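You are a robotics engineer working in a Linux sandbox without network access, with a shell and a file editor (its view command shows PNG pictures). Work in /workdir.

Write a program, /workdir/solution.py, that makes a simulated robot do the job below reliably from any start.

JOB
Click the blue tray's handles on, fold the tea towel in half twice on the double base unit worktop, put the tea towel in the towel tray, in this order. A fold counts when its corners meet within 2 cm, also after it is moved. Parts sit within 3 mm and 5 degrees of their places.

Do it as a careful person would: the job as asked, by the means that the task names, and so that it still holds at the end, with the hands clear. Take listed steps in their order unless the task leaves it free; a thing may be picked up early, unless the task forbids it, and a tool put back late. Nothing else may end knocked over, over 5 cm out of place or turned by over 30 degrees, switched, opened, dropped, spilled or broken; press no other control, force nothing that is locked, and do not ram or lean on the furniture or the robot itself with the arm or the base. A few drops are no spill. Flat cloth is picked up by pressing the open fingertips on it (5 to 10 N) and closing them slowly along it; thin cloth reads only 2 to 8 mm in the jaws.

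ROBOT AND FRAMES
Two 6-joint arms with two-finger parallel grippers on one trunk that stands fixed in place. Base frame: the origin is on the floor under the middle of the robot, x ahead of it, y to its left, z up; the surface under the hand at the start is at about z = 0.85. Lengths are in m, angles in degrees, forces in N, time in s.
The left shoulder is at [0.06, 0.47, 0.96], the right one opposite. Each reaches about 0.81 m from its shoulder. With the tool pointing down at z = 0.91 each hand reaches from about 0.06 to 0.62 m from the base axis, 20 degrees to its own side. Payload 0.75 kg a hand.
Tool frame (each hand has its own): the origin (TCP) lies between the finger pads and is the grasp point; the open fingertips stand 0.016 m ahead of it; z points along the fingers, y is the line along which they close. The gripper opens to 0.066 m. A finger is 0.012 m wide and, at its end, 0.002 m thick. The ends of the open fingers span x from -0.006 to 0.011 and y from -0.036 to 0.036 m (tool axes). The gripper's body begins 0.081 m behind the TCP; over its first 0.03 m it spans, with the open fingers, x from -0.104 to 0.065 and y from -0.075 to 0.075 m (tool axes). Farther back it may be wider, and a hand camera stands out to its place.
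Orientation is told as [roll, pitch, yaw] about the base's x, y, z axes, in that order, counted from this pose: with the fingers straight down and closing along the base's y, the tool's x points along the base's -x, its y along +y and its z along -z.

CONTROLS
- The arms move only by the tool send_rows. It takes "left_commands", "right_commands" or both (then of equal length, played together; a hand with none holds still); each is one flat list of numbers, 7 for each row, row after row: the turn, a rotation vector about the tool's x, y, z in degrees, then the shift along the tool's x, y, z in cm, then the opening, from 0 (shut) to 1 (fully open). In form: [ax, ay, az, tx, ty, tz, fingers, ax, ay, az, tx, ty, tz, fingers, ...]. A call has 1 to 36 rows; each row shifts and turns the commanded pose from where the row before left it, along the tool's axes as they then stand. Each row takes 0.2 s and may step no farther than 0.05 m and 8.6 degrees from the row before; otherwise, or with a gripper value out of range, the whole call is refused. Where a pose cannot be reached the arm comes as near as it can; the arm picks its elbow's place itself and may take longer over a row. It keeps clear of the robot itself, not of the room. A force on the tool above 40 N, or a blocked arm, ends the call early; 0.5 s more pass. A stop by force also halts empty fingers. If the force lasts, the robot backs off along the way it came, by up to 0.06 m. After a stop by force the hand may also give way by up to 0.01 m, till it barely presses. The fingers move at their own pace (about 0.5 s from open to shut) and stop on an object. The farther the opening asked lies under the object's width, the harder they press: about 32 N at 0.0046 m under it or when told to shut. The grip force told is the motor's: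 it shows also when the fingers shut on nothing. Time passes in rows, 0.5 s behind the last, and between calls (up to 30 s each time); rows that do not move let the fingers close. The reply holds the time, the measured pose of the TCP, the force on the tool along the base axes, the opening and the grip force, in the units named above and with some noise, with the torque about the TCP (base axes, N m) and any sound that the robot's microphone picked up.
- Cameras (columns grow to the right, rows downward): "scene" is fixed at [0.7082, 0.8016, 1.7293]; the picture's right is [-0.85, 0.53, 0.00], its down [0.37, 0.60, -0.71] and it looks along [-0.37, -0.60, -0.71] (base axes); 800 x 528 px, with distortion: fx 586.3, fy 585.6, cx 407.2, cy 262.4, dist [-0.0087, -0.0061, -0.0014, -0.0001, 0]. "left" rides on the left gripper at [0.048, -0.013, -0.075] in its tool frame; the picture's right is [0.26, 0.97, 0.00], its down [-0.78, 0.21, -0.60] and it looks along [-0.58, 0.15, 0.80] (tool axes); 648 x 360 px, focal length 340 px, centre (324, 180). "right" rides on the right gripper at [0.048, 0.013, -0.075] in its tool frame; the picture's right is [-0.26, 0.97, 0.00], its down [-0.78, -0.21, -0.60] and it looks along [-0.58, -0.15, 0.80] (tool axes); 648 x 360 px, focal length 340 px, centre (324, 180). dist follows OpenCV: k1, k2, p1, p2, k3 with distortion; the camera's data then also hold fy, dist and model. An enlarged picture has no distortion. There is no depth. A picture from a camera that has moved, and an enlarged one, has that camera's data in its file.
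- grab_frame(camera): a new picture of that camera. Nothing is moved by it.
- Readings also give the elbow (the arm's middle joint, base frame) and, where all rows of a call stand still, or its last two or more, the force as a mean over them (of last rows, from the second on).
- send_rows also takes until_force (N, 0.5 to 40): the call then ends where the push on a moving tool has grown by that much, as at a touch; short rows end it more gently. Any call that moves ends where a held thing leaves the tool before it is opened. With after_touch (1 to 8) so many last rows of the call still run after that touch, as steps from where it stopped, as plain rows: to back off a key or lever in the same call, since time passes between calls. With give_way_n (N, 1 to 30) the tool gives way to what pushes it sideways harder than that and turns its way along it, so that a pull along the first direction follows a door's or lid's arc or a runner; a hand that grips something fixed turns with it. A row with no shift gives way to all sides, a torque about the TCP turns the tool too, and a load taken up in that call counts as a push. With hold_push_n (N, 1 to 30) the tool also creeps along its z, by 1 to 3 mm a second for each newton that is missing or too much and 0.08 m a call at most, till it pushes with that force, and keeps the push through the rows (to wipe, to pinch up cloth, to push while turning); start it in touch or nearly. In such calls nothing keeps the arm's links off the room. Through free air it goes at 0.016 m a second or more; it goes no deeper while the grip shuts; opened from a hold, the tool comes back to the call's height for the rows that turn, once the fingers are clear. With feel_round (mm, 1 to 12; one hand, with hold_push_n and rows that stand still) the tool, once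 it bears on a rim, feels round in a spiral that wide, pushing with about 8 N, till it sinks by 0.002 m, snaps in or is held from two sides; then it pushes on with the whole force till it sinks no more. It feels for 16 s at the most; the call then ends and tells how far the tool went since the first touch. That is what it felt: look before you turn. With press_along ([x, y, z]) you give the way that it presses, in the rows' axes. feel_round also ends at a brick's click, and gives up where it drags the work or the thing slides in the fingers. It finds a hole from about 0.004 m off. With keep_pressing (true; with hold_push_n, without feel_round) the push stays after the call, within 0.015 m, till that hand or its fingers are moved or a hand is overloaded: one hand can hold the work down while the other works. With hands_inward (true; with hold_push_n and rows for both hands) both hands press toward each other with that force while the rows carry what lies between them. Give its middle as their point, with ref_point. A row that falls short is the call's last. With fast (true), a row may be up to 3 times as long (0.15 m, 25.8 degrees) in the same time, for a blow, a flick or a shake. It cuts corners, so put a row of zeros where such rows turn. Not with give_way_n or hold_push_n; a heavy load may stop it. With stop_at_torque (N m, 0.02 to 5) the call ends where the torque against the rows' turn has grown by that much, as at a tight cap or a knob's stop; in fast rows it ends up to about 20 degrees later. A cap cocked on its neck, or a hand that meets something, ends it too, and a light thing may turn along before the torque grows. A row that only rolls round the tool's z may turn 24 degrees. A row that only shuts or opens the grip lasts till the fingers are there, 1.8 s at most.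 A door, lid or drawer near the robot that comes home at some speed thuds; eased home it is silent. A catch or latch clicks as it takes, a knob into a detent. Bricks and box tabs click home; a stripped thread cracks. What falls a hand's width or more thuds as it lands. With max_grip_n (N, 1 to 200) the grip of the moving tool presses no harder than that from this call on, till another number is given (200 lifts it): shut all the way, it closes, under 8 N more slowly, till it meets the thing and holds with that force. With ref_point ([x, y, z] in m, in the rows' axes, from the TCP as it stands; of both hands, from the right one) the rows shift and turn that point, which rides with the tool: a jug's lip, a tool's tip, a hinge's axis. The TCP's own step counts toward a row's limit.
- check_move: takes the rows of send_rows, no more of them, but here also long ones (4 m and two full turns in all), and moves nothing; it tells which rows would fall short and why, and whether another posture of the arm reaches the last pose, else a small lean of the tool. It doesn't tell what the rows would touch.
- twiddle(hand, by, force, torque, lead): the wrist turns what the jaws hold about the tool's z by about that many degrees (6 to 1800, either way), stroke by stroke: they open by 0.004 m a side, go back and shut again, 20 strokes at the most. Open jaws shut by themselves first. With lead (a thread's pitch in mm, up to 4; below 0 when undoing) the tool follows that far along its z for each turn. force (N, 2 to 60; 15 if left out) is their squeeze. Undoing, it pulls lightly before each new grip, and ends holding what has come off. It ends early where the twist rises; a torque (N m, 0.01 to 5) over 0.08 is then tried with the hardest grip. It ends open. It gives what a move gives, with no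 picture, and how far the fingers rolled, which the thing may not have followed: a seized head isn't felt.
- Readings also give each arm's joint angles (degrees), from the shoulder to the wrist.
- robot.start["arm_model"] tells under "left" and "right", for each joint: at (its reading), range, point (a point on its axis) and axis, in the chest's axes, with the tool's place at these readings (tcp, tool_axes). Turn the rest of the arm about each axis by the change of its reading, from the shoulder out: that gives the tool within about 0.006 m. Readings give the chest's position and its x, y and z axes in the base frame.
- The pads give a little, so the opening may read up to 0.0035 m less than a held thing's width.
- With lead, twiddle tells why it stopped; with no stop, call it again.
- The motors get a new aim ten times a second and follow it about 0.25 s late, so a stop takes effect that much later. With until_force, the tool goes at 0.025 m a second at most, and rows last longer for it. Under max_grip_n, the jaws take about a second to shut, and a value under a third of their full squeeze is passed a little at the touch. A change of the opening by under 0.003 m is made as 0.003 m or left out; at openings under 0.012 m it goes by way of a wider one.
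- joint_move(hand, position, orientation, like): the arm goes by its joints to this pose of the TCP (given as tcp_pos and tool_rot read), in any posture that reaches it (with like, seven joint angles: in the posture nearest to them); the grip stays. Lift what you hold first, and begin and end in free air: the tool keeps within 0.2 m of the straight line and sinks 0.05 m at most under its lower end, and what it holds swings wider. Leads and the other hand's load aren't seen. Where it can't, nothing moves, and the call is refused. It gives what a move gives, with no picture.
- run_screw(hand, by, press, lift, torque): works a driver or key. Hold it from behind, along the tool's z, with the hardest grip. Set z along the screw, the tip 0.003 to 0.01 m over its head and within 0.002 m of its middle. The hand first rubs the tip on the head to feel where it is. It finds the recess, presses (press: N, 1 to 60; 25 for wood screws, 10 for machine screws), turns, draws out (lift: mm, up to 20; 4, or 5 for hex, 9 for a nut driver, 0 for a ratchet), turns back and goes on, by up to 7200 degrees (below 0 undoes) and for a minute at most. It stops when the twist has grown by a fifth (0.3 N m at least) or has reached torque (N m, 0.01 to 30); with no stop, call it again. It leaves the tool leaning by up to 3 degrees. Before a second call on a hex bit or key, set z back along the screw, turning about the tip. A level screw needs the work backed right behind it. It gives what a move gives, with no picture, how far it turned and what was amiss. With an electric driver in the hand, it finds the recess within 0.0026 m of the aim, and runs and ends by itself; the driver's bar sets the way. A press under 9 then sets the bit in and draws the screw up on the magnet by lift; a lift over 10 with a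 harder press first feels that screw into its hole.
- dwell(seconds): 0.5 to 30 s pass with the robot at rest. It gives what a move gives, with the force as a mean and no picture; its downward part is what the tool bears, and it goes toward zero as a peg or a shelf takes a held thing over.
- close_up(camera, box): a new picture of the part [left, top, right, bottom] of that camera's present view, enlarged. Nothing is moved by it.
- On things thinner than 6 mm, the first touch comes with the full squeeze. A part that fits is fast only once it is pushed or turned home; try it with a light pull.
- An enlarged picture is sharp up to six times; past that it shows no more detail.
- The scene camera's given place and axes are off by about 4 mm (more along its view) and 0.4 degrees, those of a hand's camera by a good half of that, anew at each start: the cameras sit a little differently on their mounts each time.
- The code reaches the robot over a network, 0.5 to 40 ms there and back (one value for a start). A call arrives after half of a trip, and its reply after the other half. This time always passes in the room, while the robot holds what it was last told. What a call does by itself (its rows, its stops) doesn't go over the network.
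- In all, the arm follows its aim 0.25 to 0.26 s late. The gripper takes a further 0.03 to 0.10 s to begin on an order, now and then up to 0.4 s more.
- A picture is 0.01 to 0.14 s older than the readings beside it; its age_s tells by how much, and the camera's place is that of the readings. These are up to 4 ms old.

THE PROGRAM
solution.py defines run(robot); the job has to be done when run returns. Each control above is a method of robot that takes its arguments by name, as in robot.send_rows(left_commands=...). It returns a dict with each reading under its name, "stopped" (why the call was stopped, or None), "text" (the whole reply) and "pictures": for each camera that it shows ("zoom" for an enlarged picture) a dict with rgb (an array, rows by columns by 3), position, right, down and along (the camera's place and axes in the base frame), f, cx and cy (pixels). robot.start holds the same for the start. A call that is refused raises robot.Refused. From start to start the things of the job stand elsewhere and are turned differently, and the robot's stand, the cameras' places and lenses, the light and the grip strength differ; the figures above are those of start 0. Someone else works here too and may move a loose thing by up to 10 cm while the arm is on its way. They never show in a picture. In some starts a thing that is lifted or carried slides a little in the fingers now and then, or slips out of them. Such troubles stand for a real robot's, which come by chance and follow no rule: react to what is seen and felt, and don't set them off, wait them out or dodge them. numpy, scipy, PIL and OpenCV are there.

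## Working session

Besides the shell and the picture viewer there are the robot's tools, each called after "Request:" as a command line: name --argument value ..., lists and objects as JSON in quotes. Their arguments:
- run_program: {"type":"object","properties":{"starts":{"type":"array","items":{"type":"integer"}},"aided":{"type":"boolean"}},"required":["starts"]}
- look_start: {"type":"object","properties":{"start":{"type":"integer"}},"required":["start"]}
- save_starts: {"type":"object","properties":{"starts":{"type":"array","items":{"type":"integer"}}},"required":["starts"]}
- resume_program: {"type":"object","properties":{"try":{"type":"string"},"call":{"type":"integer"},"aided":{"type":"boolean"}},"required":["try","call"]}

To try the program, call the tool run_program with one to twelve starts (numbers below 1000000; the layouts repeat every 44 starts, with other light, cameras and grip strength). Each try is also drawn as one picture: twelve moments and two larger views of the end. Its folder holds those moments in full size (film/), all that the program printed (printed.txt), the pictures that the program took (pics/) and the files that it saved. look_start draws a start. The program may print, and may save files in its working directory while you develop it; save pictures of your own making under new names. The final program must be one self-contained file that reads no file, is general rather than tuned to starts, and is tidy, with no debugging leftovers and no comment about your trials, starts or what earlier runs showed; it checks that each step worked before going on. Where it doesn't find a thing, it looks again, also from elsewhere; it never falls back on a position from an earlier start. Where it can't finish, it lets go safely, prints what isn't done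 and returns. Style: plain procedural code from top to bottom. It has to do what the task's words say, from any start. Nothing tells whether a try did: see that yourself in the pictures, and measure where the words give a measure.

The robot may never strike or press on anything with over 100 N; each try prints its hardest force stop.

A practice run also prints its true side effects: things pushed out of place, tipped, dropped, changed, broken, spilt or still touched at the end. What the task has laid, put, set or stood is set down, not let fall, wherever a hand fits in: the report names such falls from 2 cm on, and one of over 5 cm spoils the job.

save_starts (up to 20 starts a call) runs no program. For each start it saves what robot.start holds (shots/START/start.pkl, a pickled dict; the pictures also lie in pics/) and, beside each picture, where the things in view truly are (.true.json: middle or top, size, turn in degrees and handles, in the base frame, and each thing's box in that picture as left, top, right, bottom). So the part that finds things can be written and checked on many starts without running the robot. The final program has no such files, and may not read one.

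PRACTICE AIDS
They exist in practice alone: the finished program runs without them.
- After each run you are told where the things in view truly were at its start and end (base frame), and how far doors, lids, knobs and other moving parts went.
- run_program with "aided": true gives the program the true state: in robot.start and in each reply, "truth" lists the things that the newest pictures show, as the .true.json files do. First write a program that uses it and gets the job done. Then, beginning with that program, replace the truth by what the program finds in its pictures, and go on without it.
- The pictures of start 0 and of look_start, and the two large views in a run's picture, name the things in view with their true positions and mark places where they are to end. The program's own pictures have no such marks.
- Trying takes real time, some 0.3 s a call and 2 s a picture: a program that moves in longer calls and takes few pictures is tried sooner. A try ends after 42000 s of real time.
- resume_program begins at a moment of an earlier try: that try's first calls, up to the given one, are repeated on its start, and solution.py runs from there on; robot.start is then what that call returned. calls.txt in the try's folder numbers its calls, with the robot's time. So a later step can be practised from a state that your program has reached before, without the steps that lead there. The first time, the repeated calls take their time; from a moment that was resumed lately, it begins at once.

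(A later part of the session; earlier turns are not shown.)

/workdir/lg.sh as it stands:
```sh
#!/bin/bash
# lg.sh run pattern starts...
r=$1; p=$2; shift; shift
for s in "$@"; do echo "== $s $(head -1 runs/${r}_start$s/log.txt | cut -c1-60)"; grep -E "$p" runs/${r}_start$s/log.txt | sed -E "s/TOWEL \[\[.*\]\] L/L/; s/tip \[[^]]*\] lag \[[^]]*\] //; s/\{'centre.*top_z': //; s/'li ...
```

Request:
run_program --starts '[1000,1003,1009,1011,718,720,727,739,711,745,706,733]' --aided true

```text
start 1000: the program ran to its end; ended at 291 s after 190 calls; force stops 0; side effects: none; picture: runs/031_start1000/film.png
truly, at the start (base frame, m): towel tray middle [0.471, -0.364, 0.876], turned -89.0 degrees; tray handle middle [0.46, -0.309, 0.877], turned -93.0 degrees; tray handle middle [0.462, -0.399, 0.877], turned -85.0 degrees; tea towel middle [0.52, -0.016, 0.851], its own corners [[0.352, 0.172, 0.855], [0.369, -0.191, 0.854], [0.67, -0.193, 0.852], [0.653, 0.17, 0.851]], 100% lying open; double base unit worktop top [0.648, 0.135, 0.85], turned -90.0 degrees; cloth tray top [0.471, -0.364, 0.854], turned -89.0 degrees; steel mixing bowl middle [0.48, 0.34, 0.912], turned -90.0 degrees; kettle switch middle [0.65, -0.419, 0.888], turned to 0.0 degrees (shut 0.0, open 14.0); kettle lid middle [0.759, -0.404, 1.065], turned to -0.0 degrees (shut 0.0, open 82.0); food waste caddy lid middle [0.779, 0.33, 1.045], turned to -0.0 degrees (shut 0.0, open 108.0); mug middle [0.64, -0.59, 0.897], turned -120.0 degrees; electric kettle middle [0.749, -0.43, 0.964], turned -110.0 degrees; food waste caddy middle [0.78, 0.33, 0.944], turned -90.0 degrees
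truly, at the end (base frame, m): towel tray middle [0.471, -0.362, 0.876], turned -88.0 degrees; tray handle middle [0.468, -0.234, 0.913], turned -88.0 degrees; tray handle middle [0.475, -0.49, 0.913], turned -89.0 degrees; tea towel middle [0.459, -0.344, 0.859], its own corners [[0.367, -0.268, 0.868], [0.372, -0.284, 0.862], [0.369, -0.273, 0.868], [0.372, -0.274, 0.855]], 28% lying open; double base unit worktop top [0.648, 0.135, 0.85], turned -90.0 degrees; cloth tray top [0.471, -0.362, 0.854], turned -88.0 degrees; steel mixing bowl middle [0.48, 0.34, 0.912], turned -90.0 degrees
truly, parts that move: kettle switch turns from 0 (shut) to 14 (open) degrees: 0 at the start, 0 to 0 on the way, 0 at the end; kettle lid turns from 0 (shut) to 82 (open) degrees: -0 at the start, -0 to -0 on the way, -0 at the end; food waste caddy lid turns from 0 (shut) to 108 (open) degrees: -0 at the start, -0 to -0 on the way, -0 at the end; right double base unit door turns from 0 (shut) to 108 (open) degrees: 0 at the start, 0 to 0 on the way, 0 at the end; food waste caddy handle turns from -94 (shut) to 94 (open) degrees: -94 at the start, -94 to -94 on the way, -94 at the end; left double base unit door turns from 0 (shut) to 108 (open) degrees: 0 at the start, 0 to 0 on the way, 0 at the end; top drawer slides from 0 (shut) to 565 (open) mm: 0 at the start, 0 to 0 on the way, 0 at the end; second drawer slides from 0 (shut) to 565 (open) mm: 0 at the start, 0 to 0 on the way, 0 at the end

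start 1003: the program ran to its end; ended at 273 s after 175 calls; force stops 0; side effects: none; picture: runs/031_start1003/film.png
truly, at the start (base frame, m): towel tray middle [0.434, -0.261, 0.876], turned 0.0 degrees; tray handle middle [0.379, -0.271, 0.877], turned -4.0 degrees; tray handle middle [0.469, -0.271, 0.877], turned 4.0 degrees; tea towel middle [0.475, 0.077, 0.851], its own corners [[0.302, 0.261, 0.855], [0.329, -0.102, 0.854], [0.629, -0.095, 0.852], [0.603, 0.267, 0.851]], 100% lying open; double base unit worktop top [0.598, 0.235, 0.85], turned -90.0 degrees; cloth tray top [0.434, -0.261, 0.854], turned 0.0 degrees; kettle switch middle [0.6, -0.319, 0.888], turned to 0.0 degrees (shut 0.0, open 14.0); kettle lid middle [0.709, -0.303, 1.065], turned to -0.0 degrees (shut 0.0, open 82.0)
truly, at the end (base frame, m): towel tray middle [0.434, -0.264, 0.876], turned 0.0 degrees; tray handle middle [0.306, -0.263, 0.913], turned 0.0 degrees; tray handle middle [0.562, -0.264, 0.913], turned 0.0 degrees; tea towel middle [0.438, -0.261, 0.859], its own corners [[0.35, -0.175, 0.858], [0.356, -0.194, 0.861], [0.352, -0.183, 0.865], [0.358, -0.184, 0.855]], 28% lying open; double base unit worktop top [0.598, 0.235, 0.85], turned -90.0 degrees; cloth tray top [0.434, -0.264, 0.854], turned 0.0 degrees; steel mixing bowl middle [0.43, 0.44, 0.912], turned -90.0 degrees
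truly, parts that move: kettle switch turns from 0 (shut) to 14 (open) degrees: 0 at the start, 0 to 0 on the way, 0 at the end; kettle lid turns from 0 (shut) to 82 (open) degrees: -0 at the start, -0 to -0 on the way, -0 at the end; food waste caddy lid turns from 0 (shut) to 108 (open) degrees: -0 at the start, -0 to -0 on the way, -0 at the end; food waste caddy handle turns from -94 (shut) to 94 (open) degrees: -94 at the start, -94 to -94 on the way, -94 at the end; right double base unit door turns from 0 (shut) to 108 (open) degrees: 0 at the start, 0 to 0 on the way, 0 at the end; left double base unit door turns from 0 (shut) to 108 (open) degrees: 0 at the start, 0 to 0 on the way, 0 at the end; top drawer slides from 0 (shut) to 565 (open) mm: 0 at the start, 0 to 0 on the way, 0 at the end; second drawer slides from 0 (shut) to 565 (open) mm: 0 at the start, 0 to 0 on the way, 0 at the end

start 1009: the program ran to its end; ended at 274 s after 181 calls; force stops 0; side effects: none; picture: runs/031_start1009/film.png
truly, at the start (base frame, m): towel tray middle [0.429, -0.327, 0.876], turned 82.0 degrees; tray handle middle [0.431, -0.383, 0.877], turned 78.0 degrees; tray handle middle [0.444, -0.294, 0.877], turned 86.0 degrees; tea towel middle [0.522, 0.085, 0.851], its own corners [[0.355, 0.275, 0.855], [0.37, -0.088, 0.854], [0.67, -0.093, 0.852], [0.656, 0.27, 0.851]], 100% lying open; double base unit worktop top [0.648, 0.235, 0.85], turned -90.0 degrees; cloth tray top [0.429, -0.327, 0.854], turned 82.0 degrees; steel mixing bowl middle [0.48, 0.44, 0.912], turned -90.0 degrees; food waste caddy lid middle [0.779, 0.43, 1.045], turned to -0.0 degrees (shut 0.0, open 108.0); food waste caddy middle [0.78, 0.43, 0.944], turned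 -90.0 degrees; kettle switch middle [0.65, -0.319, 0.888], turned to 0.0 degrees (shut 0.0, open 14.0)
truly, at the end (base frame, m): towel tray middle [0.428, -0.327, 0.876], turned 82.0 degrees; tray handle middle [0.41, -0.454, 0.913], turned 82.0 degrees; tray handle middle [0.446, -0.2, 0.913], turned 82.0 degrees; tea towel middle [0.43, -0.329, 0.862], its own corners [[0.525, -0.248, 0.855], [0.501, -0.251, 0.863], [0.519, -0.254, 0.866], [0.514, -0.253, 0.855]], 27% lying open; double base unit worktop top [0.648, 0.235, 0.85], turned -90.0 degrees; cloth tray top [0.428, -0.327, 0.854], turned 82.0 degrees; steel mixing bowl middle [0.48, 0.44, 0.912], turned -90.0 degrees
truly, parts that move: food waste caddy lid turns from 0 (shut) to 108 (open) degrees: -0 at the start, -0 to -0 on the way, -0 at the end; kettle switch turns from 0 (shut) to 14 (open) degrees: 0 at the start, 0 to 0 on the way, 0 at the end; kettle lid turns from 0 (shut) to 82 (open) degrees: -0 at the start, -0 to -0 on the way, -0 at the end; food waste caddy handle turns from -94 (shut) to 94 (open) degrees: -94 at the start, -94 to -94 on the way, -94 at the end; right double base unit door turns from 0 (shut) to 108 (open) degrees: 0 at the start, 0 to 0 on the way, 0 at the end; top drawer slides from 0 (shut) to 565 (open) mm: 0 at the start, 0 to 0 on the way, 0 at the end; left double base unit door turns from 0 (shut) to 108 (open) degrees: 0 at the start, 0 to 0 on the way, 0 at the end; second drawer slides from 0 (shut) to 565 (open) mm: 0 at the start, 0 to 0 on the way, 0 at the end

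start 1011: the program ran to its end; ended at 282 s after 189 calls; force stops 0; side effects: none; picture: runs/031_start1011/film.png
truly, at the start (base frame, m): towel tray middle [0.434, -0.355, 0.876], turned -92.0 degrees; tray handle middle [0.426, -0.3, 0.877], turned -96.0 degrees; tray handle middle [0.423, -0.39, 0.877], turned -88.0 degrees; tea towel middle [0.523, 0.054, 0.851], its own corners [[0.344, 0.232, 0.855], [0.383, -0.129, 0.854], [0.683, -0.113, 0.852], [0.644, 0.248, 0.851]], 100% lying open; double base unit worktop top [0.648, 0.185, 0.85], turned -90.0 degrees; cloth tray top [0.434, -0.355, 0.854], turned -92.0 degrees; steel mixing bowl middle [0.48, 0.39, 0.912], turned -90.0 degrees; food waste caddy lid middle [0.779, 0.38, 1.045], turned to -0.0 degrees (shut 0.0, open 108.0); kettle switch middle [0.65, -0.369, 0.888], turned to 0.0 degrees (shut 0.0, open 14.0); mug middle [0.64, -0.54, 0.897], turned -120.0 degrees; food waste caddy middle [0.78, 0.38, 0.944], turned -90.0 degrees; kettle lid middle [0.759, -0.353, 1.065], turned to -0.0 degrees (shut 0.0, open 82.0)
truly, at the end (base frame, m): towel tray middle [0.436, -0.354, 0.876], turned -92.0 degrees; tray handle middle [0.441, -0.226, 0.913], turned -92.0 degrees; tray handle middle [0.431, -0.482, 0.913], turned -92.0 degrees; tea towel middle [0.438, -0.353, 0.859], its own corners [[0.526, -0.265, 0.855], [0.509, -0.274, 0.86], [0.518, -0.271, 0.864], [0.516, -0.272, 0.855]], 28% lying open; double base unit worktop top [0.648, 0.185, 0.85], turned -90.0 degrees; cloth tray top [0.436, -0.354, 0.854], turned -92.0 degrees; steel mixing bowl middle [0.48, 0.39, 0.912], turned -90.0 degrees
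truly, parts that move: food waste caddy lid turns from 0 (shut) to 108 (open) degrees: -0 at the start, -0 to -0 on the way, -0 at the end; kettle switch turns from 0 (shut) to 14 (open) degrees: 0 at the start, 0 to 0 on the way, 0 at the end; kettle lid turns from 0 (shut) to 82 (open) degrees: -0 at the start, -0 to -0 on the way, -0 at the end; right double base unit door turns from 0 (shut) to 108 (open) degrees: 0 at the start, 0 to 0 on the way, 0 at the end; food waste caddy handle turns from -94 (shut) to 94 (open) degrees: -94 at the start, -94 to -94 on the way, -94 at the end; left double base unit door turns from 0 (shut) to 108 (open) degrees: 0 at the start, 0 to 0 on the way, 0 at the end; top drawer slides from 0 (shut) to 565 (open) mm: 0 at the start, 0 to 0 on the way, 0 at the end; second drawer slides from 0 (shut) to 565 (open) mm: 0 at the start, 0 to 0 on the way, 0 at the end

start 718: the program ran to its end; ended at 281 s after 186 calls; force stops 0; side effects: none; picture: runs/031_start718/film.png
truly, at the start (base frame, m): towel tray middle [0.42, -0.204, 0.876], turned 93.0 degrees; tray handle middle [0.432, -0.259, 0.877], turned 89.0 degrees; tray handle middle [0.428, -0.169, 0.877], turned 97.0 degrees; tea towel middle [0.45, 0.138, 0.851], its own corners [[0.278, 0.323, 0.855], [0.303, -0.04, 0.854], [0.603, -0.036, 0.852], [0.579, 0.327, 0.851]], 100% lying open; double base unit worktop top [0.598, 0.285, 0.85], turned -90.0 degrees; cloth tray top [0.42, -0.204, 0.854], turned 93.0 degrees; kettle switch middle [0.6, -0.269, 0.888], turned to 0.0 degrees (shut 0.0, open 14.0); kettle lid middle [0.709, -0.253, 1.065], turned to -0.0 degrees (shut 0.0, open 82.0); mug middle [0.59, -0.44, 0.897], turned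 -120.0 degrees; electric kettle middle [0.699, -0.28, 0.964], turned -110.0 degrees
truly, at the end (base frame, m): towel tray middle [0.419, -0.199, 0.876], turned 92.0 degrees; tray handle middle [0.424, -0.327, 0.913], turned 92.0 degrees; tray handle middle [0.414, -0.072, 0.913], turned 92.0 degrees; tea towel middle [0.415, -0.198, 0.859], its own corners [[0.493, -0.104, 0.856], [0.48, -0.115, 0.864], [0.492, -0.114, 0.867], [0.48, -0.109, 0.855]], 27% lying open; double base unit worktop top [0.598, 0.285, 0.85], turned -90.0 degrees; cloth tray top [0.419, -0.199, 0.854], turned 92.0 degrees; steel mixing bowl middle [0.43, 0.49, 0.912], turned -90.0 degrees
truly, parts that move: kettle switch turns from 0 (shut) to 14 (open) degrees: 0 at the start, 0 to 0 on the way, 0 at the end; kettle lid turns from 0 (shut) to 82 (open) degrees: -0 at the start, -0 to -0 on the way, -0 at the end; food waste caddy lid turns from 0 (shut) to 108 (open) degrees: -0 at the start, -0 to -0 on the way, -0 at the end; food waste caddy handle turns from -94 (shut) to 94 (open) degrees: -94 at the start, -94 to -94 on the way, -94 at the end; left double base unit door turns from 0 (shut) to 108 (open) degrees: 0 at the start, 0 to 0 on the way, 0 at the end; right double base unit door turns from 0 (shut) to 108 (open) degrees: 0 at the start, 0 to 0 on the way, 0 at the end; top drawer slides from 0 (shut) to 565 (open) mm: 0 at the start, 0 to 0 on the way, 0 at the end; second drawer slides from 0 (shut) to 565 (open) mm: 0 at the start, 0 to 0 on the way, 0 at the end

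start 720: the program ran to its end; ended at 288 s after 190 calls; force stops 0; side effects: none; picture: runs/031_start720/film.png
truly, at the start (base frame, m): towel tray middle [0.389, -0.317, 0.876], turned 98.0 degrees; tray handle middle [0.407, -0.37, 0.877], turned 94.0 degrees; tray handle middle [0.394, -0.28, 0.877], turned 102.0 degrees; tea towel middle [0.431, 0.144, 0.851], its own corners [[0.268, 0.337, 0.855], [0.275, -0.026, 0.854], [0.576, -0.037, 0.852], [0.569, 0.327, 0.851]], 100% lying open; double base unit worktop top [0.598, 0.285, 0.85], turned -90.0 degrees; cloth tray top [0.389, -0.317, 0.854], turned 98.0 degrees; kettle switch middle [0.6, -0.269, 0.888], turned to 0.0 degrees (shut 0.0, open 14.0); kettle lid middle [0.709, -0.254, 1.065], turned to -0.0 degrees (shut 0.0, open 82.0); mug middle [0.59, -0.44, 0.897], turned -120.0 degrees
truly, at the end (base frame, m): towel tray middle [0.388, -0.317, 0.876], turned 98.0 degrees; tray handle middle [0.405, -0.443, 0.913], turned 97.0 degrees; tray handle middle [0.371, -0.19, 0.913], turned 98.0 degrees; tea towel middle [0.381, -0.314, 0.859], its own corners [[0.45, -0.214, 0.857], [0.438, -0.223, 0.862], [0.452, -0.221, 0.866], [0.443, -0.222, 0.855]], 28% lying open; double base unit worktop top [0.598, 0.285, 0.85], turned -90.0 degrees; cloth tray top [0.388, -0.317, 0.854], turned 98.0 degrees; steel mixing bowl middle [0.43, 0.49, 0.912], turned -90.0 degrees
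truly, parts that move: kettle switch turns from 0 (shut) to 14 (open) degrees: 0 at the start, 0 to 0 on the way, 0 at the end; kettle lid turns from 0 (shut) to 82 (open) degrees: -0 at the start, -0 to -0 on the way, -0 at the end; right double base unit door turns from 0 (shut) to 108 (open) degrees: 0 at the start, 0 to 0 on the way, 0 at the end; food waste caddy lid turns from 0 (shut) to 108 (open) degrees: -0 at the start, -0 to -0 on the way, -0 at the end; food waste caddy handle turns from -94 (shut) to 94 (open) degrees: -94 at the start, -94 to -94 on the way, -94 at the end; left double base unit door turns from 0 (shut) to 108 (open) degrees: 0 at the start, 0 to 0 on the way, 0 at the end; top drawer slides from 0 (shut) to 565 (open) mm: 0 at the start, 0 to 0 on the way, 0 at the end; second drawer slides from 0 (shut) to 565 (open) mm: 0 at the start, 0 to 0 on the way, 0 at the end

start 727: the program ran to its end; ended at 307 s after 202 calls; force stops 0; side effects: none; picture: runs/031_start727/film.png
truly, at the start (base frame, m): towel tray middle [0.369, -0.27, 0.876], turned 172.0 degrees; tray handle middle [0.425, -0.267, 0.877], turned 168.0 degrees; tray handle middle [0.335, -0.255, 0.877], turned 176.0 degrees; tea towel middle [0.457, 0.105, 0.851], its own corners [[0.281, 0.285, 0.855], [0.315, -0.076, 0.854], [0.615, -0.065, 0.852], [0.581, 0.297, 0.851]], 100% lying open; double base unit worktop top [0.598, 0.235, 0.85], turned -90.0 degrees; cloth tray top [0.369, -0.27, 0.854], turned 172.0 degrees; kettle switch middle [0.6, -0.319, 0.888], turned to 0.0 degrees (shut 0.0, open 14.0); kettle lid middle [0.709, -0.304, 1.065], turned to -0.0 degrees (shut 0.0, open 82.0); mug middle [0.59, -0.49, 0.897], turned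 -120.0 degrees; electric kettle middle [0.699, -0.33, 0.964], turned -110.0 degrees; kettle base middle [0.71, -0.3, 0.861], turned -110.0 degrees
truly, at the end (base frame, m): towel tray middle [0.369, -0.266, 0.876], turned 173.0 degrees; tray handle middle [0.332, -0.398, 0.873], turned 82.0 degrees; tray handle middle [0.242, -0.25, 0.913], turned 172.0 degrees; tea towel middle [0.359, -0.261, 0.859], its own corners [[0.447, -0.177, 0.855], [0.434, -0.182, 0.861], [0.445, -0.18, 0.864], [0.439, -0.186, 0.855]], 28% lying open; double base unit worktop top [0.598, 0.235, 0.85], turned -90.0 degrees; cloth tray top [0.369, -0.266, 0.854], turned 173.0 degrees; steel mixing bowl middle [0.43, 0.44, 0.912], turned -90.0 degrees
truly, parts that move: kettle switch turns from 0 (shut) to 14 (open) degrees: 0 at the start, 0 to 0 on the way, 0 at the end; kettle lid turns from 0 (shut) to 82 (open) degrees: -0 at the start, -0 to -0 on the way, -0 at the end; food waste caddy lid turns from 0 (shut) to 108 (open) degrees: -0 at the start, -0 to -0 on the way, -0 at the end; right double base unit door turns from 0 (shut) to 108 (open) degrees: 0 at the start, 0 to 0 on the way, 0 at the end; food waste caddy handle turns from -94 (shut) to 94 (open) degrees: -94 at the start, -94 to -94 on the way, -94 at the end; left double base unit door turns from 0 (shut) to 108 (open) degrees: 0 at the start, 0 to 0 on the way, 0 at the end; top drawer slides from 0 (shut) to 565 (open) mm: 0 at the start, 0 to 0 on the way, 0 at the end; second drawer slides from 0 (shut) to 565 (open) mm: 0 at the start, 0 to 0 on the way, 0 at the end
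Not done: clicking the handles on

start 739: the program ran to its end; ended at 292 s after 182 calls; force stops 0; side effects: none; picture: runs/031_start739/film.png
truly, at the start (base frame, m): towel tray middle [0.434, -0.261, 0.876], turned 0.0 degrees; tray handle middle [0.379, -0.271, 0.877], turned -4.0 degrees; tray handle middle [0.469, -0.271, 0.877], turned 4.0 degrees; tea towel middle [0.475, 0.077, 0.851], its own corners [[0.302, 0.261, 0.855], [0.329, -0.102, 0.854], [0.629, -0.095, 0.852], [0.603, 0.267, 0.851]], 100% lying open; double base unit worktop top [0.598, 0.235, 0.85], turned -90.0 degrees; cloth tray top [0.434, -0.261, 0.854], turned 0.0 degrees; kettle switch middle [0.6, -0.319, 0.888], turned to 0.0 degrees (shut 0.0, open 14.0); kettle lid middle [0.709, -0.304, 1.065], turned to -0.0 degrees (shut 0.0, open 82.0); mug middle [0.59, -0.49, 0.897], turned -120.0 degrees
truly, at the end (base frame, m): towel tray middle [0.434, -0.261, 0.876], turned 0.0 degrees; tray handle middle [0.306, -0.261, 0.913], turned 0.0 degrees; tray handle middle [0.562, -0.261, 0.913], turned 0.0 degrees; tea towel middle [0.442, -0.263, 0.861], its own corners [[0.345, -0.187, 0.856], [0.356, -0.2, 0.861], [0.355, -0.185, 0.864], [0.353, -0.195, 0.855]], 28% lying open; double base unit worktop top [0.598, 0.235, 0.85], turned -90.0 degrees; cloth tray top [0.434, -0.261, 0.854], turned 0.0 degrees; steel mixing bowl middle [0.43, 0.44, 0.912], turned -90.0 degrees
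truly, parts that move: kettle switch turns from 0 (shut) to 14 (open) degrees: 0 at the start, 0 to 0 on the way, 0 at the end; kettle lid turns from 0 (shut) to 82 (open) degrees: -0 at the start, -0 to -0 on the way, -0 at the end; food waste caddy lid turns from 0 (shut) to 108 (open) degrees: -0 at the start, -0 to -0 on the way, -0 at the end; food waste caddy handle turns from -94 (shut) to 94 (open) degrees: -94 at the start, -94 to -94 on the way, -94 at the end; right double base unit door turns from 0 (shut) to 108 (open) degrees: 0 at the start, 0 to 0 on the way, 0 at the end; left double base unit door turns from 0 (shut) to 108 (open) degrees: 0 at the start, 0 to 0 on the way, 0 at the end; top drawer slides from 0 (shut) to 565 (open) mm: 0 at the start, 0 to 0 on the way, 0 at the end; second drawer slides from 0 (shut) to 565 (open) mm: 0 at the start, 0 to 0 on the way, 0 at the end

start 711: the program ran to its end; ended at 301 s after 203 calls; force stops 0; side effects: none; picture: runs/031_start711/film.png
truly, at the start (base frame, m): towel tray middle [0.45, -0.37, 0.876], turned -90.0 degrees; tray handle middle [0.44, -0.315, 0.877], turned -94.0 degrees; tray handle middle [0.44, -0.405, 0.877], turned -86.0 degrees; tea towel middle [0.487, 0.007, 0.851], its own corners [[0.314, 0.191, 0.855], [0.341, -0.171, 0.854], [0.641, -0.166, 0.852], [0.615, 0.197, 0.851]], 100% lying open; double base unit worktop top [0.648, 0.135, 0.85], turned -90.0 degrees; cloth tray top [0.45, -0.37, 0.854], turned -90.0 degrees; steel mixing bowl middle [0.48, 0.34, 0.912], turned -90.0 degrees; food waste caddy lid middle [0.779, 0.33, 1.045], turned to -0.0 degrees (shut 0.0, open 108.0); food waste caddy middle [0.78, 0.33, 0.944], turned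 -90.0 degrees
truly, at the end (base frame, m): towel tray middle [0.449, -0.369, 0.876], turned -90.0 degrees; tray handle middle [0.449, -0.241, 0.913], turned -91.0 degrees; tray handle middle [0.449, -0.497, 0.913], turned -90.0 degrees; tea towel middle [0.455, -0.363, 0.86], its own corners [[0.54, -0.281, 0.856], [0.522, -0.277, 0.86], [0.541, -0.279, 0.862], [0.525, -0.283, 0.855]], 28% lying open; double base unit worktop top [0.648, 0.135, 0.85], turned -90.0 degrees; cloth tray top [0.449, -0.369, 0.854], turned -90.0 degrees; steel mixing bowl middle [0.48, 0.34, 0.912], turned -90.0 degrees
truly, parts that move: food waste caddy lid turns from 0 (shut) to 108 (open) degrees: -0 at the start, -0 to -0 on the way, -0 at the end; kettle switch turns from 0 (shut) to 14 (open) degrees: 0 at the start, 0 to 0 on the way, 0 at the end; kettle lid turns from 0 (shut) to 82 (open) degrees: -0 at the start, -0 to -0 on the way, -0 at the end; food waste caddy handle turns from -94 (shut) to 94 (open) degrees: -94 at the start, -94 to -94 on the way, -94 at the end; left double base unit door turns from 0 (shut) to 108 (open) degrees: 0 at the start, 0 to 0 on the way, 0 at the end; right double base unit door turns from 0 (shut) to 108 (open) degrees: 0 at the start, 0 to 0 on the way, 0 at the end; second drawer slides from 0 (shut) to 565 (open) mm: 0 at the start, 0 to 0 on the way, 0 at the end; top drawer slides from 0 (shut) to 565 (open) mm: 0 at the start, 0 to 0 on the way, 0 at the end

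start 745: the program ran to its end; ended at 287 s after 185 calls; force stops 0; side effects: none; picture: runs/031_start745/film.png
truly, at the start (base frame, m): towel tray middle [0.429, -0.327, 0.876], turned 82.0 degrees; tray handle middle [0.431, -0.383, 0.877], turned 78.0 degrees; tray handle middle [0.444, -0.294, 0.877], turned 86.0 degrees; tea towel middle [0.522, 0.085, 0.851], its own corners [[0.355, 0.275, 0.855], [0.37, -0.088, 0.854], [0.67, -0.093, 0.852], [0.656, 0.27, 0.851]], 100% lying open; double base unit worktop top [0.648, 0.235, 0.85], turned -90.0 degrees; cloth tray top [0.429, -0.327, 0.854], turned 82.0 degrees; steel mixing bowl middle [0.48, 0.44, 0.912], turned -90.0 degrees; food waste caddy lid middle [0.779, 0.43, 1.045], turned to -0.0 degrees (shut 0.0, open 108.0); kettle switch middle [0.65, -0.319, 0.888], turned to 0.0 degrees (shut 0.0, open 14.0); mug middle [0.64, -0.49, 0.897], turned -120.0 degrees; kettle lid middle [0.759, -0.304, 1.065], turned to -0.0 degrees (shut 0.0, open 82.0); food waste caddy middle [0.78, 0.43, 0.944], turned -90.0 degrees
truly, at the end (base frame, m): towel tray middle [0.429, -0.327, 0.876], turned 82.0 degrees; tray handle middle [0.41, -0.453, 0.913], turned 81.0 degrees; tray handle middle [0.448, -0.2, 0.913], turned 81.0 degrees; tea towel middle [0.427, -0.326, 0.859], its own corners [[0.525, -0.249, 0.855], [0.506, -0.253, 0.861], [0.517, -0.254, 0.865], [0.511, -0.254, 0.855]], 28% lying open; double base unit worktop top [0.648, 0.235, 0.85], turned -90.0 degrees; cloth tray top [0.429, -0.327, 0.854], turned 82.0 degrees; steel mixing bowl middle [0.48, 0.44, 0.912], turned -90.0 degrees
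truly, parts that move: food waste caddy lid turns from 0 (shut) to 108 (open) degrees: -0 at the start, -0 to -0 on the way, -0 at the end; kettle switch turns from 0 (shut) to 14 (open) degrees: 0 at the start, 0 to 0 on the way, 0 at the end; kettle lid turns from 0 (shut) to 82 (open) degrees: -0 at the start, -0 to -0 on the way, -0 at the end; right double base unit door turns from 0 (shut) to 108 (open) degrees: 0 at the start, 0 to 0 on the way, 0 at the end; food waste caddy handle turns from -94 (shut) to 94 (open) degrees: -94 at the start, -94 to -94 on the way, -94 at the end; left double base unit door turns from 0 (shut) to 108 (open) degrees: 0 at the start, 0 to 0 on the way, 0 at the end; top drawer slides from 0 (shut) to 565 (open) mm: 0 at the start, 0 to 0 on the way, 0 at the end; second drawer slides from 0 (shut) to 565 (open) mm: 0 at the start, 0 to 0 on the way, 0 at the end

start 706: the program ran to its end; ended at 296 s after 190 calls; force stops 0; side effects: none; picture: runs/031_start706/film.png
truly, at the start (base frame, m): towel tray middle [0.377, -0.305, 0.876], turned -99.0 degrees; tray handle middle [0.376, -0.249, 0.877], turned -103.0 degrees; tray handle middle [0.362, -0.338, 0.877], turned -95.0 degrees; tea towel middle [0.479, 0.1, 0.851], its own corners [[0.317, 0.294, 0.855], [0.322, -0.07, 0.854], [0.623, -0.081, 0.852], [0.618, 0.282, 0.851]], 100% lying open; double base unit worktop top [0.598, 0.235, 0.85], turned -90.0 degrees; cloth tray top [0.377, -0.305, 0.854], turned -99.0 degrees; steel mixing bowl middle [0.43, 0.44, 0.912], turned -90.0 degrees; mug middle [0.59, -0.49, 0.897], turned -120.0 degrees; kettle switch middle [0.6, -0.319, 0.888], turned to 0.0 degrees (shut 0.0, open 14.0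); food waste caddy lid middle [0.729, 0.43, 1.045], turned to -0.0 degrees (shut 0.0, open 108.0); kettle lid middle [0.709, -0.304, 1.065], turned to -0.0 degrees (shut 0.0, open 82.0); food waste caddy middle [0.73, 0.43, 0.944], turned -90.0 degrees; electric kettle middle [0.699, -0.33, 0.964], turned -110.0 degrees; top drawer middle [0.528, -0.425, 0.726], slid to 0.0 (shut 0.0, open 0.565); tumbler middle [0.62, -0.65, 0.896], turned -90.0 degrees; food waste caddy handle middle [0.824, 0.43, 1.003], turned to -94.0 degrees (shut -94.0, open 94.0)
truly, at the end (base frame, m): towel tray middle [0.377, -0.307, 0.876], turned -99.0 degrees; tray handle middle [0.397, -0.181, 0.913], turned -98.0 degrees; tray handle middle [0.357, -0.434, 0.913], turned -99.0 degrees; tea towel middle [0.379, -0.301, 0.861], its own corners [[0.475, -0.224, 0.857], [0.456, -0.227, 0.86], [0.47, -0.227, 0.862], [0.462, -0.233, 0.855]], 28% lying open; double base unit worktop top [0.598, 0.235, 0.85], turned -90.0 degrees; cloth tray top [0.377, -0.307, 0.854], turned -99.0 degrees; steel mixing bowl middle [0.43, 0.44, 0.912], turned -90.0 degrees
truly, parts that move: kettle switch turns from 0 (shut) to 14 (open) degrees: 0 at the start, 0 to 0 on the way, 0 at the end; food waste caddy lid turns from 0 (shut) to 108 (open) degrees: -0 at the start, -0 to -0 on the way, -0 at the end; kettle lid turns from 0 (shut) to 82 (open) degrees: -0 at the start, -0 to -0 on the way, -0 at the end; top drawer slides from 0 (shut) to 565 (open) mm: 0 at the start, 0 to 0 on the way, 0 at the end; food waste caddy handle turns from -94 (shut) to 94 (open) degrees: -94 at the start, -94 to -94 on the way, -94 at the end; right double base unit door turns from 0 (shut) to 108 (open) degrees: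 0 at the start, 0 to 0 on the way, 0 at the end; second drawer slides from 0 (shut) to 565 (open) mm: 0 at the start, 0 to 0 on the way, 0 at the end; third drawer slides from 0 (shut) to 565 (open) mm: 0 at the start, 0 to 0 on the way, 0 at the end

start 733: the program ran to its end; ended at 303 s after 191 calls; force stops 0; side effects: none; picture: runs/031_start733/film.png
truly, at the start (base frame, m): towel tray middle [0.378, -0.387, 0.876], turned -92.0 degrees; tray handle middle [0.37, -0.332, 0.877], turned -96.0 degrees; tray handle middle [0.367, -0.422, 0.877], turned -88.0 degrees; tea towel middle [0.443, 0.002, 0.851], its own corners [[0.273, 0.189, 0.855], [0.294, -0.174, 0.854], [0.595, -0.173, 0.852], [0.574, 0.19, 0.851]], 100% lying open; double base unit worktop top [0.598, 0.135, 0.85], turned -90.0 degrees; cloth tray top [0.378, -0.387, 0.854], turned -92.0 degrees; steel mixing bowl middle [0.43, 0.34, 0.912], turned -90.0 degrees; food waste caddy lid middle [0.729, 0.33, 1.045], turned to -0.0 degrees (shut 0.0, open 108.0); food waste caddy middle [0.73, 0.33, 0.944], turned -90.0 degrees; kettle switch middle [0.6, -0.419, 0.888], turned to 0.0 degrees (shut 0.0, open 14.0)
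truly, at the end (base frame, m): towel tray middle [0.378, -0.388, 0.876], turned -91.0 degrees; tray handle middle [0.382, -0.26, 0.913], turned -92.0 degrees; tray handle middle [0.375, -0.516, 0.913], turned -91.0 degrees; tea towel middle [0.38, -0.389, 0.86], its own corners [[0.46, -0.297, 0.855], [0.446, -0.303, 0.861], [0.458, -0.301, 0.862], [0.451, -0.305, 0.855]], 27% lying open; double base unit worktop top [0.598, 0.135, 0.85], turned -90.0 degrees; cloth tray top [0.378, -0.388, 0.854], turned -91.0 degrees; steel mixing bowl middle [0.43, 0.34, 0.912], turned -90.0 degrees; mug middle [0.59, -0.59, 0.897], turned -120.0 degrees
truly, parts that move: food waste caddy lid turns from 0 (shut) to 108 (open) degrees: -0 at the start, -0 to -0 on the way, -0 at the end; kettle switch turns from 0 (shut) to 14 (open) degrees: 0 at the start, 0 to 0 on the way, 0 at the end; right double base unit door turns from 0 (shut) to 108 (open) degrees: 0 at the start, 0 to 0 on the way, 0 at the end; kettle lid turns from 0 (shut) to 82 (open) degrees: -0 at the start, -0 to -0 on the way, -0 at the end; food waste caddy handle turns from -94 (shut) to 94 (open) degrees: -94 at the start, -94 to -94 on the way, -94 at the end; left double base unit door turns from 0 (shut) to 108 (open) degrees: 0 at the start, 0 to 0 on the way, 0 at the end; top drawer slides from 0 (shut) to 565 (open) mm: 0 at the start, 0 to 0 on the way, 0 at the end; second drawer slides from 0 (shut) to 565 (open) mm: 0 at the start, 0 to 0 on the way, 0 at the end
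```

```bash
cd /workdir && W=260 ./lg.sh 031 'STOP|RES1|STRIP|TAB2|RES2|BROUGHT|HELD3|HANG|LAID|END|SNAPS|UNDONE' 1000 1003 1009 1011 718 720 | grep -v "out of reach"
```

```text
== 1000 0.0 start
99.4 SNAPS 2 [(26, 0), (63, 0), (63, 0)]
152.9 RES1 left miss [9, 7, 2] aimed [12, 6] tip-low [-6, -9, 12] tab [-2, 16, 13] hand [2, -1] low moved [-2, 0] [0, 0] [0, 0]
152.9 RES1 right miss [-12, 11, 4] aimed [-12, 7] tip-low [-30, 21, 10] tab [0, -4, 16] hand [-1, 1] low moved [1, 0] [0, -1] [0, 0]
152.9 STRIP [[11, 7], [-16, 8]]
208.4 TAB2 0.89 plain [-26, -17, 0] far end lag [6, 6, 0] free length 352 true (tool) [[-1, 1, -10], [6, 1, -23]] far vs truth [1, -2] under [1, -2]
231.1 RES2 max 16 [[2,-6,-4],[0,8,2],[4,-5,5],[-7,3,-4]] miss [5, 3, 8] tip-low [-15, 18, 13] tab [[0, -3, 9], [-2, -15, 18]] hand [0, 0] low moved [2, 2] [2, -1] [-1, 1] yaw -7.3
231.1 BROUGHT [277, -146] 137 max 16 [[2,-6,-4],[0,8,2],[4,-5,5],[-7,3,-4]] vs truth [-1, -4, -2] over [-254, -252, -256, -245]
251.0 BROUGHT [-1, 1] 2 max 18 [[-5,3,-6],[5,-6,6],[-8,1,5],[8,3,-4]] vs truth [1, -1, 7] over [31, 22, 34, 19]
265.4 HELD3 max 21 [[-5,3,2],[3,-6,-2],[-5,1,9],[7,3,-8]] [[-4, 6, -32], [6, 3, -24], [-3, 1, -37], [-2, 4, -16]]
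269.2 HANG max 20 [[-5,-1,4],[4,-2,-6],[-2,-6,7],[3,9,-5]] tabs [-31, -23, -35, -16] w 0.0036
282.6 LAID max 21 [[0,6,4],[-2,-6,-2],[-1,1,10],[4,0,-10]] [-7, 8, 27]
290.9 END max 18 [[-3,7,5],[2,-9,-1],[-1,2,5],[2,1,-8]] [86, -78, 13] pale -0.78
290.9 UNDONE []
== 1003 0.0 start
102.7 SNAPS 2 [(26, 0), (63, 0), (63, 0)]
155.8 RES1 left miss [11, 7, 2] aimed [12, 6] tip-low [-7, -8, 8] tab [2, 13, 15] hand [-1, 0] low moved [-2, 0] [0, 0] [0, 0]
155.8 RES1 right miss [-10, 11, 4] aimed [-12, 7] tip-low [-27, 22, 11] tab [-1, -8, 14] hand [0, 1] low moved [2, 0] [0, 0] [-1, -1]
155.8 STRIP [[12, 7], [-14, 8]]
191.5 TAB2 0.9 plain [-19, -17, 0] far end lag [5, 8, 0] free length 353 true (tool) [[1, 1, -11], [7, 1, -21]] far vs truth [0, -1] under [1, -1]
213.3 RES2 max 18 [[2,-9,-4],[0,8,2],[4,-3,6],[-5,3,-5]] miss [4, 5, 9] tip-low [-16, 20, 11] tab [[0, -7, 5], [0, -19, 11]] hand [-1, 1] low moved [-1, -1] [4, 0] [-1, -1] yaw -1.3
213.3 BROUGHT [339, -140] 135 max 18 [[2,-9,-4],[0,8,2],[4,-3,6],[-5,3,-5]] vs truth [0, -3, -4] over [-316, -314, -318, -309]
233.4 BROUGHT [2, -5] 1 max 19 [[-6,4,-7],[5,-5,6],[-6,0,8],[7,2,-6]] vs truth [2, -2, 2] over [32, 21, 32, 19]
247.8 HELD3 max 18 [[-6,5,3],[4,-5,-4],[-4,-1,7],[6,3,-8]] [[-10, 1, -29], [2, -1, -18], [-4, -3, -31], [-6, 0, -13]]
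251.7 HANG max 17 [[-4,0,7],[3,-1,-7],[-1,-6,5],[2,8,-5]] tabs [-28, -18, -30, -13] w 0.0036
264.9 LAID max 18 [[2,7,5],[-3,-6,-4],[-2,-1,8],[3,1,-9]] [-5, 8, 20]
273.2 END max 20 [[-4,9,-2],[2,-10,1],[-2,1,5],[4,0,-5]] [-80, 77, 10] pale -0.72
273.2 UNDONE []
== 1009 0.0 start
100.5 SNAPS 2 [(26, 0), (63, 0), (63, 0)]
152.4 RES1 left miss [13, 5, 2] aimed [12, 6] tip-low [-9, -8, 10] tab [2, 11, 14] hand [1, -1] low moved [-3, -1] [1, 0] [1, 0]
152.4 RES1 right miss [-13, 10, 5] aimed [-12, 7] tip-low [-28, 22, 8] tab [-3, -8, 12] hand [-1, 1] low moved [5, 0] [-1, -1] [0, 0]
152.4 STRIP [[11, 7], [-14, 8]]
190.3 TAB2 0.92 plain [-18, -19, 0] far end lag [4, 1, 0] free length 354 true (tool) [[-1, 0, -9], [8, 1, -20]] far vs truth [1, -3] under [-2, -5]
212.8 RES2 max 19 [[4,-8,-5],[-1,9,3],[0,-5,8],[-2,5,-5]] miss [-2, 3, 10] tip-low [-18, 21, 12] tab [[-2, -5, 5], [-3, -19, 11]] hand [0, 2] low moved [2, 1] [6, -2] [-1, 0] yaw -5.9
212.8 BROUGHT [294, -129] 136 max 19 [[4,-8,-5],[-1,9,3],[0,-5,8],[-2,5,-5]] vs truth [0, -4, -6] over [-277, -272, -273, -271]
233.1 BROUGHT [-3, 0] 1 max 22 [[-7,3,-9],[6,-5,8],[-6,5,9],[7,-2,-6]] vs truth [-3, -1, 2] over [33, 21, 32, 20]
247.9 HELD3 max 16 [[-6,3,3],[5,-6,-4],[-3,3,7],[5,-2,-7]] [[-8, 1, -33], [3, -2, -21], [-8, -5, -33], [-1, 0, -18]]
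251.9 HANG max 17 [[-5,-1,5],[4,0,-7],[-1,-2,8],[3,4,-7]] tabs [-30, -19, -31, -16] w 0.0036
266.0 LAID max 17 [[6,-1,5],[-7,4,-4],[1,-1,8],[-2,-1,-9]] [4, 10, 23]
274.1 END max 25 [[10,4,-5],[-14,1,3],[4,-3,6],[-1,-2,-5]] [90, -75, 10] pale -0.77
274.1 UNDONE []
== 1011 0.0 start
100.7 SNAPS 2 [(26, 0), (63, 0), (63, 0)]
154.0 RES1 left miss [14, 7, 0] aimed [12, 6] tip-low [-11, -6, 11] tab [1, 13, 14] hand [0, 0] low moved [-3, 0] [2, 0] [0, 0]
154.0 RES1 right miss [-8, 9, 1] aimed [-12, 7] tip-low [-27, 21, 8] tab [-1, -10, 12] hand [0, -1] low moved [1, 1] [0, -1] [0, 0]
154.0 STRIP [[13, 7], [-10, 8]]
192.7 TAB2 0.96 plain [-21, -17, 0] far end lag [6, 6, 0] free length 355 true (tool) [[2, 0, -9], [6, 0, -19]] far vs truth [1, -1] under [-1, -3]
211.2 RES2 max 19 [[6,-9,-4],[-3,6,3],[-1,-3,6],[-2,5,-4]] miss [-4, 4, 8] tip-low [-20, 20, 13] tab [[-1, -7, 5], [-2, -15, 12]] hand [0, 1] low moved [0, 1] [8, -2] [0, 0] yaw -3.8
211.2 BROUGHT [295, -140] 135 max 19 [[6,-9,-4],[-3,6,3],[-1,-3,6],[-2,5,-4]] vs truth [0, -3, -3] over [-280, -271, -273, -272]
232.0 BROUGHT [-4, 0] 2 max 22 [[-8,2,-10],[5,-2,8],[-5,3,8],[8,-2,-6]] vs truth [-2, 0, 7] over [37, 25, 34, 22]
241.8 BROUGHT [-3, 1] 1 max 22 [[-7,2,-10],[5,-3,8],[-4,3,8],[7,-3,-5]] vs truth [-3, 0, 7] over [36, 24, 33, 22]
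256.4 HELD3 max 13 [[-5,4,2],[4,-4,-3],[-2,2,6],[4,-2,-6]] [[-6, 2, -30], [2, -1, -22], [-4, -4, -31], [0, 1, -19]]
260.3 HANG max 13 [[-6,-1,4],[4,0,-4],[-1,-3,6],[3,3,-6]] tabs [-30, -21, -30, -18] w 0.0036
274.0 LAID max 17 [[7,-1,6],[-6,1,-4],[-1,0,7],[-1,-1,-8]] [4, 9, 24]
282.0 END max 20 [[9,6,-3],[-8,-4,2],[1,-1,6],[-1,-2,-3]] [88, -78, 8] pale -0.76
282.0 UNDONE []
== 718 0.0 start
101.4 SNAPS 2 [(26, 0), (63, 0), (63, 0)]
154.3 RES1 left miss [14, 5, 1] aimed [12, 6] tip-low [-11, -10, 10] tab [1, 15, 16] hand [-1, 0] low moved [-3, 0] [1, 0] [0, 0]
154.3 RES1 right miss [-11, 7, 4] aimed [-12, 7] tip-low [-30, 19, 14] tab [-2, -10, 12] hand [1, 0] low moved [3, 0] [0, 0] [-1, 0]
154.3 STRIP [[14, 5], [-13, 5]]
191.2 TAB2 0.95 plain [-18, -16, 0] far end lag [8, 13, 0] free length 356 true (tool) [[2, 0, -9], [8, 0, -20]] far vs truth [0, -4] under [0, -4]
210.1 RES2 max 23 [[4,-5,-7],[-1,5,4],[-1,-8,8],[-2,9,-7]] miss [-2, -3, 13] tip-low [-20, 14, 12] tab [[-2, -7, 3], [-4, -19, 5]] hand [-1, 2] low moved [5, 4] [3, -1] [0, 0] yaw -4.1
210.1 BROUGHT [341, -68] 139 max 23 [[4,-5,-7],[-1,5,4],[-1,-8,8],[-2,9,-7]] vs truth [1, -5, -8] over [-324, -319, -319, -318]
231.3 BROUGHT [-7, 3] -1 max 25 [[-3,1,-11],[1,-3,8],[-8,7,7],[10,-6,-5]] vs truth [-1, -1, 8] over [33, 29, 38, 20]
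240.6 BROUGHT [0, -1] 0 max 24 [[-4,1,-11],[2,-2,7],[-7,8,8],[8,-6,-5]] vs truth [-2, -1, 1] over [28, 22, 31, 16]
255.1 HELD3 max 23 [[-5,0,3],[2,-3,0],[-4,6,8],[6,-4,-10]] [[7, 2, -27], [11, -1, -21], [1, -3, -29], [13, 3, -11]]
258.9 HANG max 23 [[-4,-3,3],[2,-1,-2],[-2,-2,10],[3,5,-11]] tabs [-26, -19, -28, -9] w 0.0032
272.4 LAID max 23 [[4,1,5],[-4,2,-1],[3,-4,10],[-2,2,-12]] [-6, 12, 20]
280.9 END max 19 [[7,7,-4],[-6,-5,4],[6,-4,7],[-6,2,-5]] [87, -72, 11] pale -0.71
280.9 UNDONE []
== 720 0.0 start
95.0 SNAPS 2 [(26, 0), (63, 0), (63, 0)]
146.6 RES1 left miss [9, 5, 3] aimed [12, 6] tip-low [-6, -7, 8] tab [1, 11, 13] hand [0, 0] low moved [-4, -1] [0, 0] [0, 0]
146.6 RES1 right miss [-15, 9, 3] aimed [-12, 7] tip-low [-32, 21, 10] tab [-1, -9, 14] hand [0, 0] low moved [5, 0] [0, 0] [0, 0]
146.6 STRIP [[10, 5], [-17, 6]]
200.6 TAB2 0.87 plain [-19, -19, 0] far end lag [8, 7, 0] free length 357 true (tool) [[5, 0, -12], [13, 1, -25]] far vs truth [0, -1] under [0, -3]
219.1 RES2 max 18 [[4,-4,-4],[0,7,3],[0,-9,5],[-4,6,-5]] miss [0, -2, 9] tip-low [-18, 19, 13] tab [[-1, -10, 4], [-4, -25, 9]] hand [0, 1] low moved [4, 3] [4, 0] [0, -1] yaw -7.7
219.1 BROUGHT [345, -89] 138 max 18 [[4,-4,-4],[0,7,3],[0,-9,5],[-4,6,-5]] vs truth [-1, -2, -3] over [-327, -323, -324, -320]
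239.5 BROUGHT [-8, 1] 0 max 23 [[-4,0,-7],[3,-4,7],[-9,6,6],[10,-1,-6]] vs truth [-1, 2, 10] over [35, 29, 40, 22]
249.0 BROUGHT [-1, -1] 0 max 22 [[-4,0,-8],[4,-5,6],[-8,6,6],[8,-2,-6]] vs truth [0, 1, 4] over [30, 22, 34, 18]
263.4 HELD3 max 21 [[-5,0,2],[3,-5,-2],[-5,6,9],[7,0,-8]] [[4, 3, -28], [10, 0, -21], [-2, -2, -32], [6, 2, -14]]
267.2 HANG max 21 [[-4,-3,2],[3,-2,-6],[-2,-3,10],[3,6,-8]] tabs [-27, -20, -31, -13] w 0.0037
280.6 LAID max 21 [[3,2,3],[-5,3,-3],[4,-2,10],[-1,-3,-10]] [2, 10, 20]
288.4 END max 16 [[4,6,-3],[-8,-3,2],[6,-1,6],[-3,-2,-5]] [86, -72, 10] pale -0.78
288.4 UNDONE []
```

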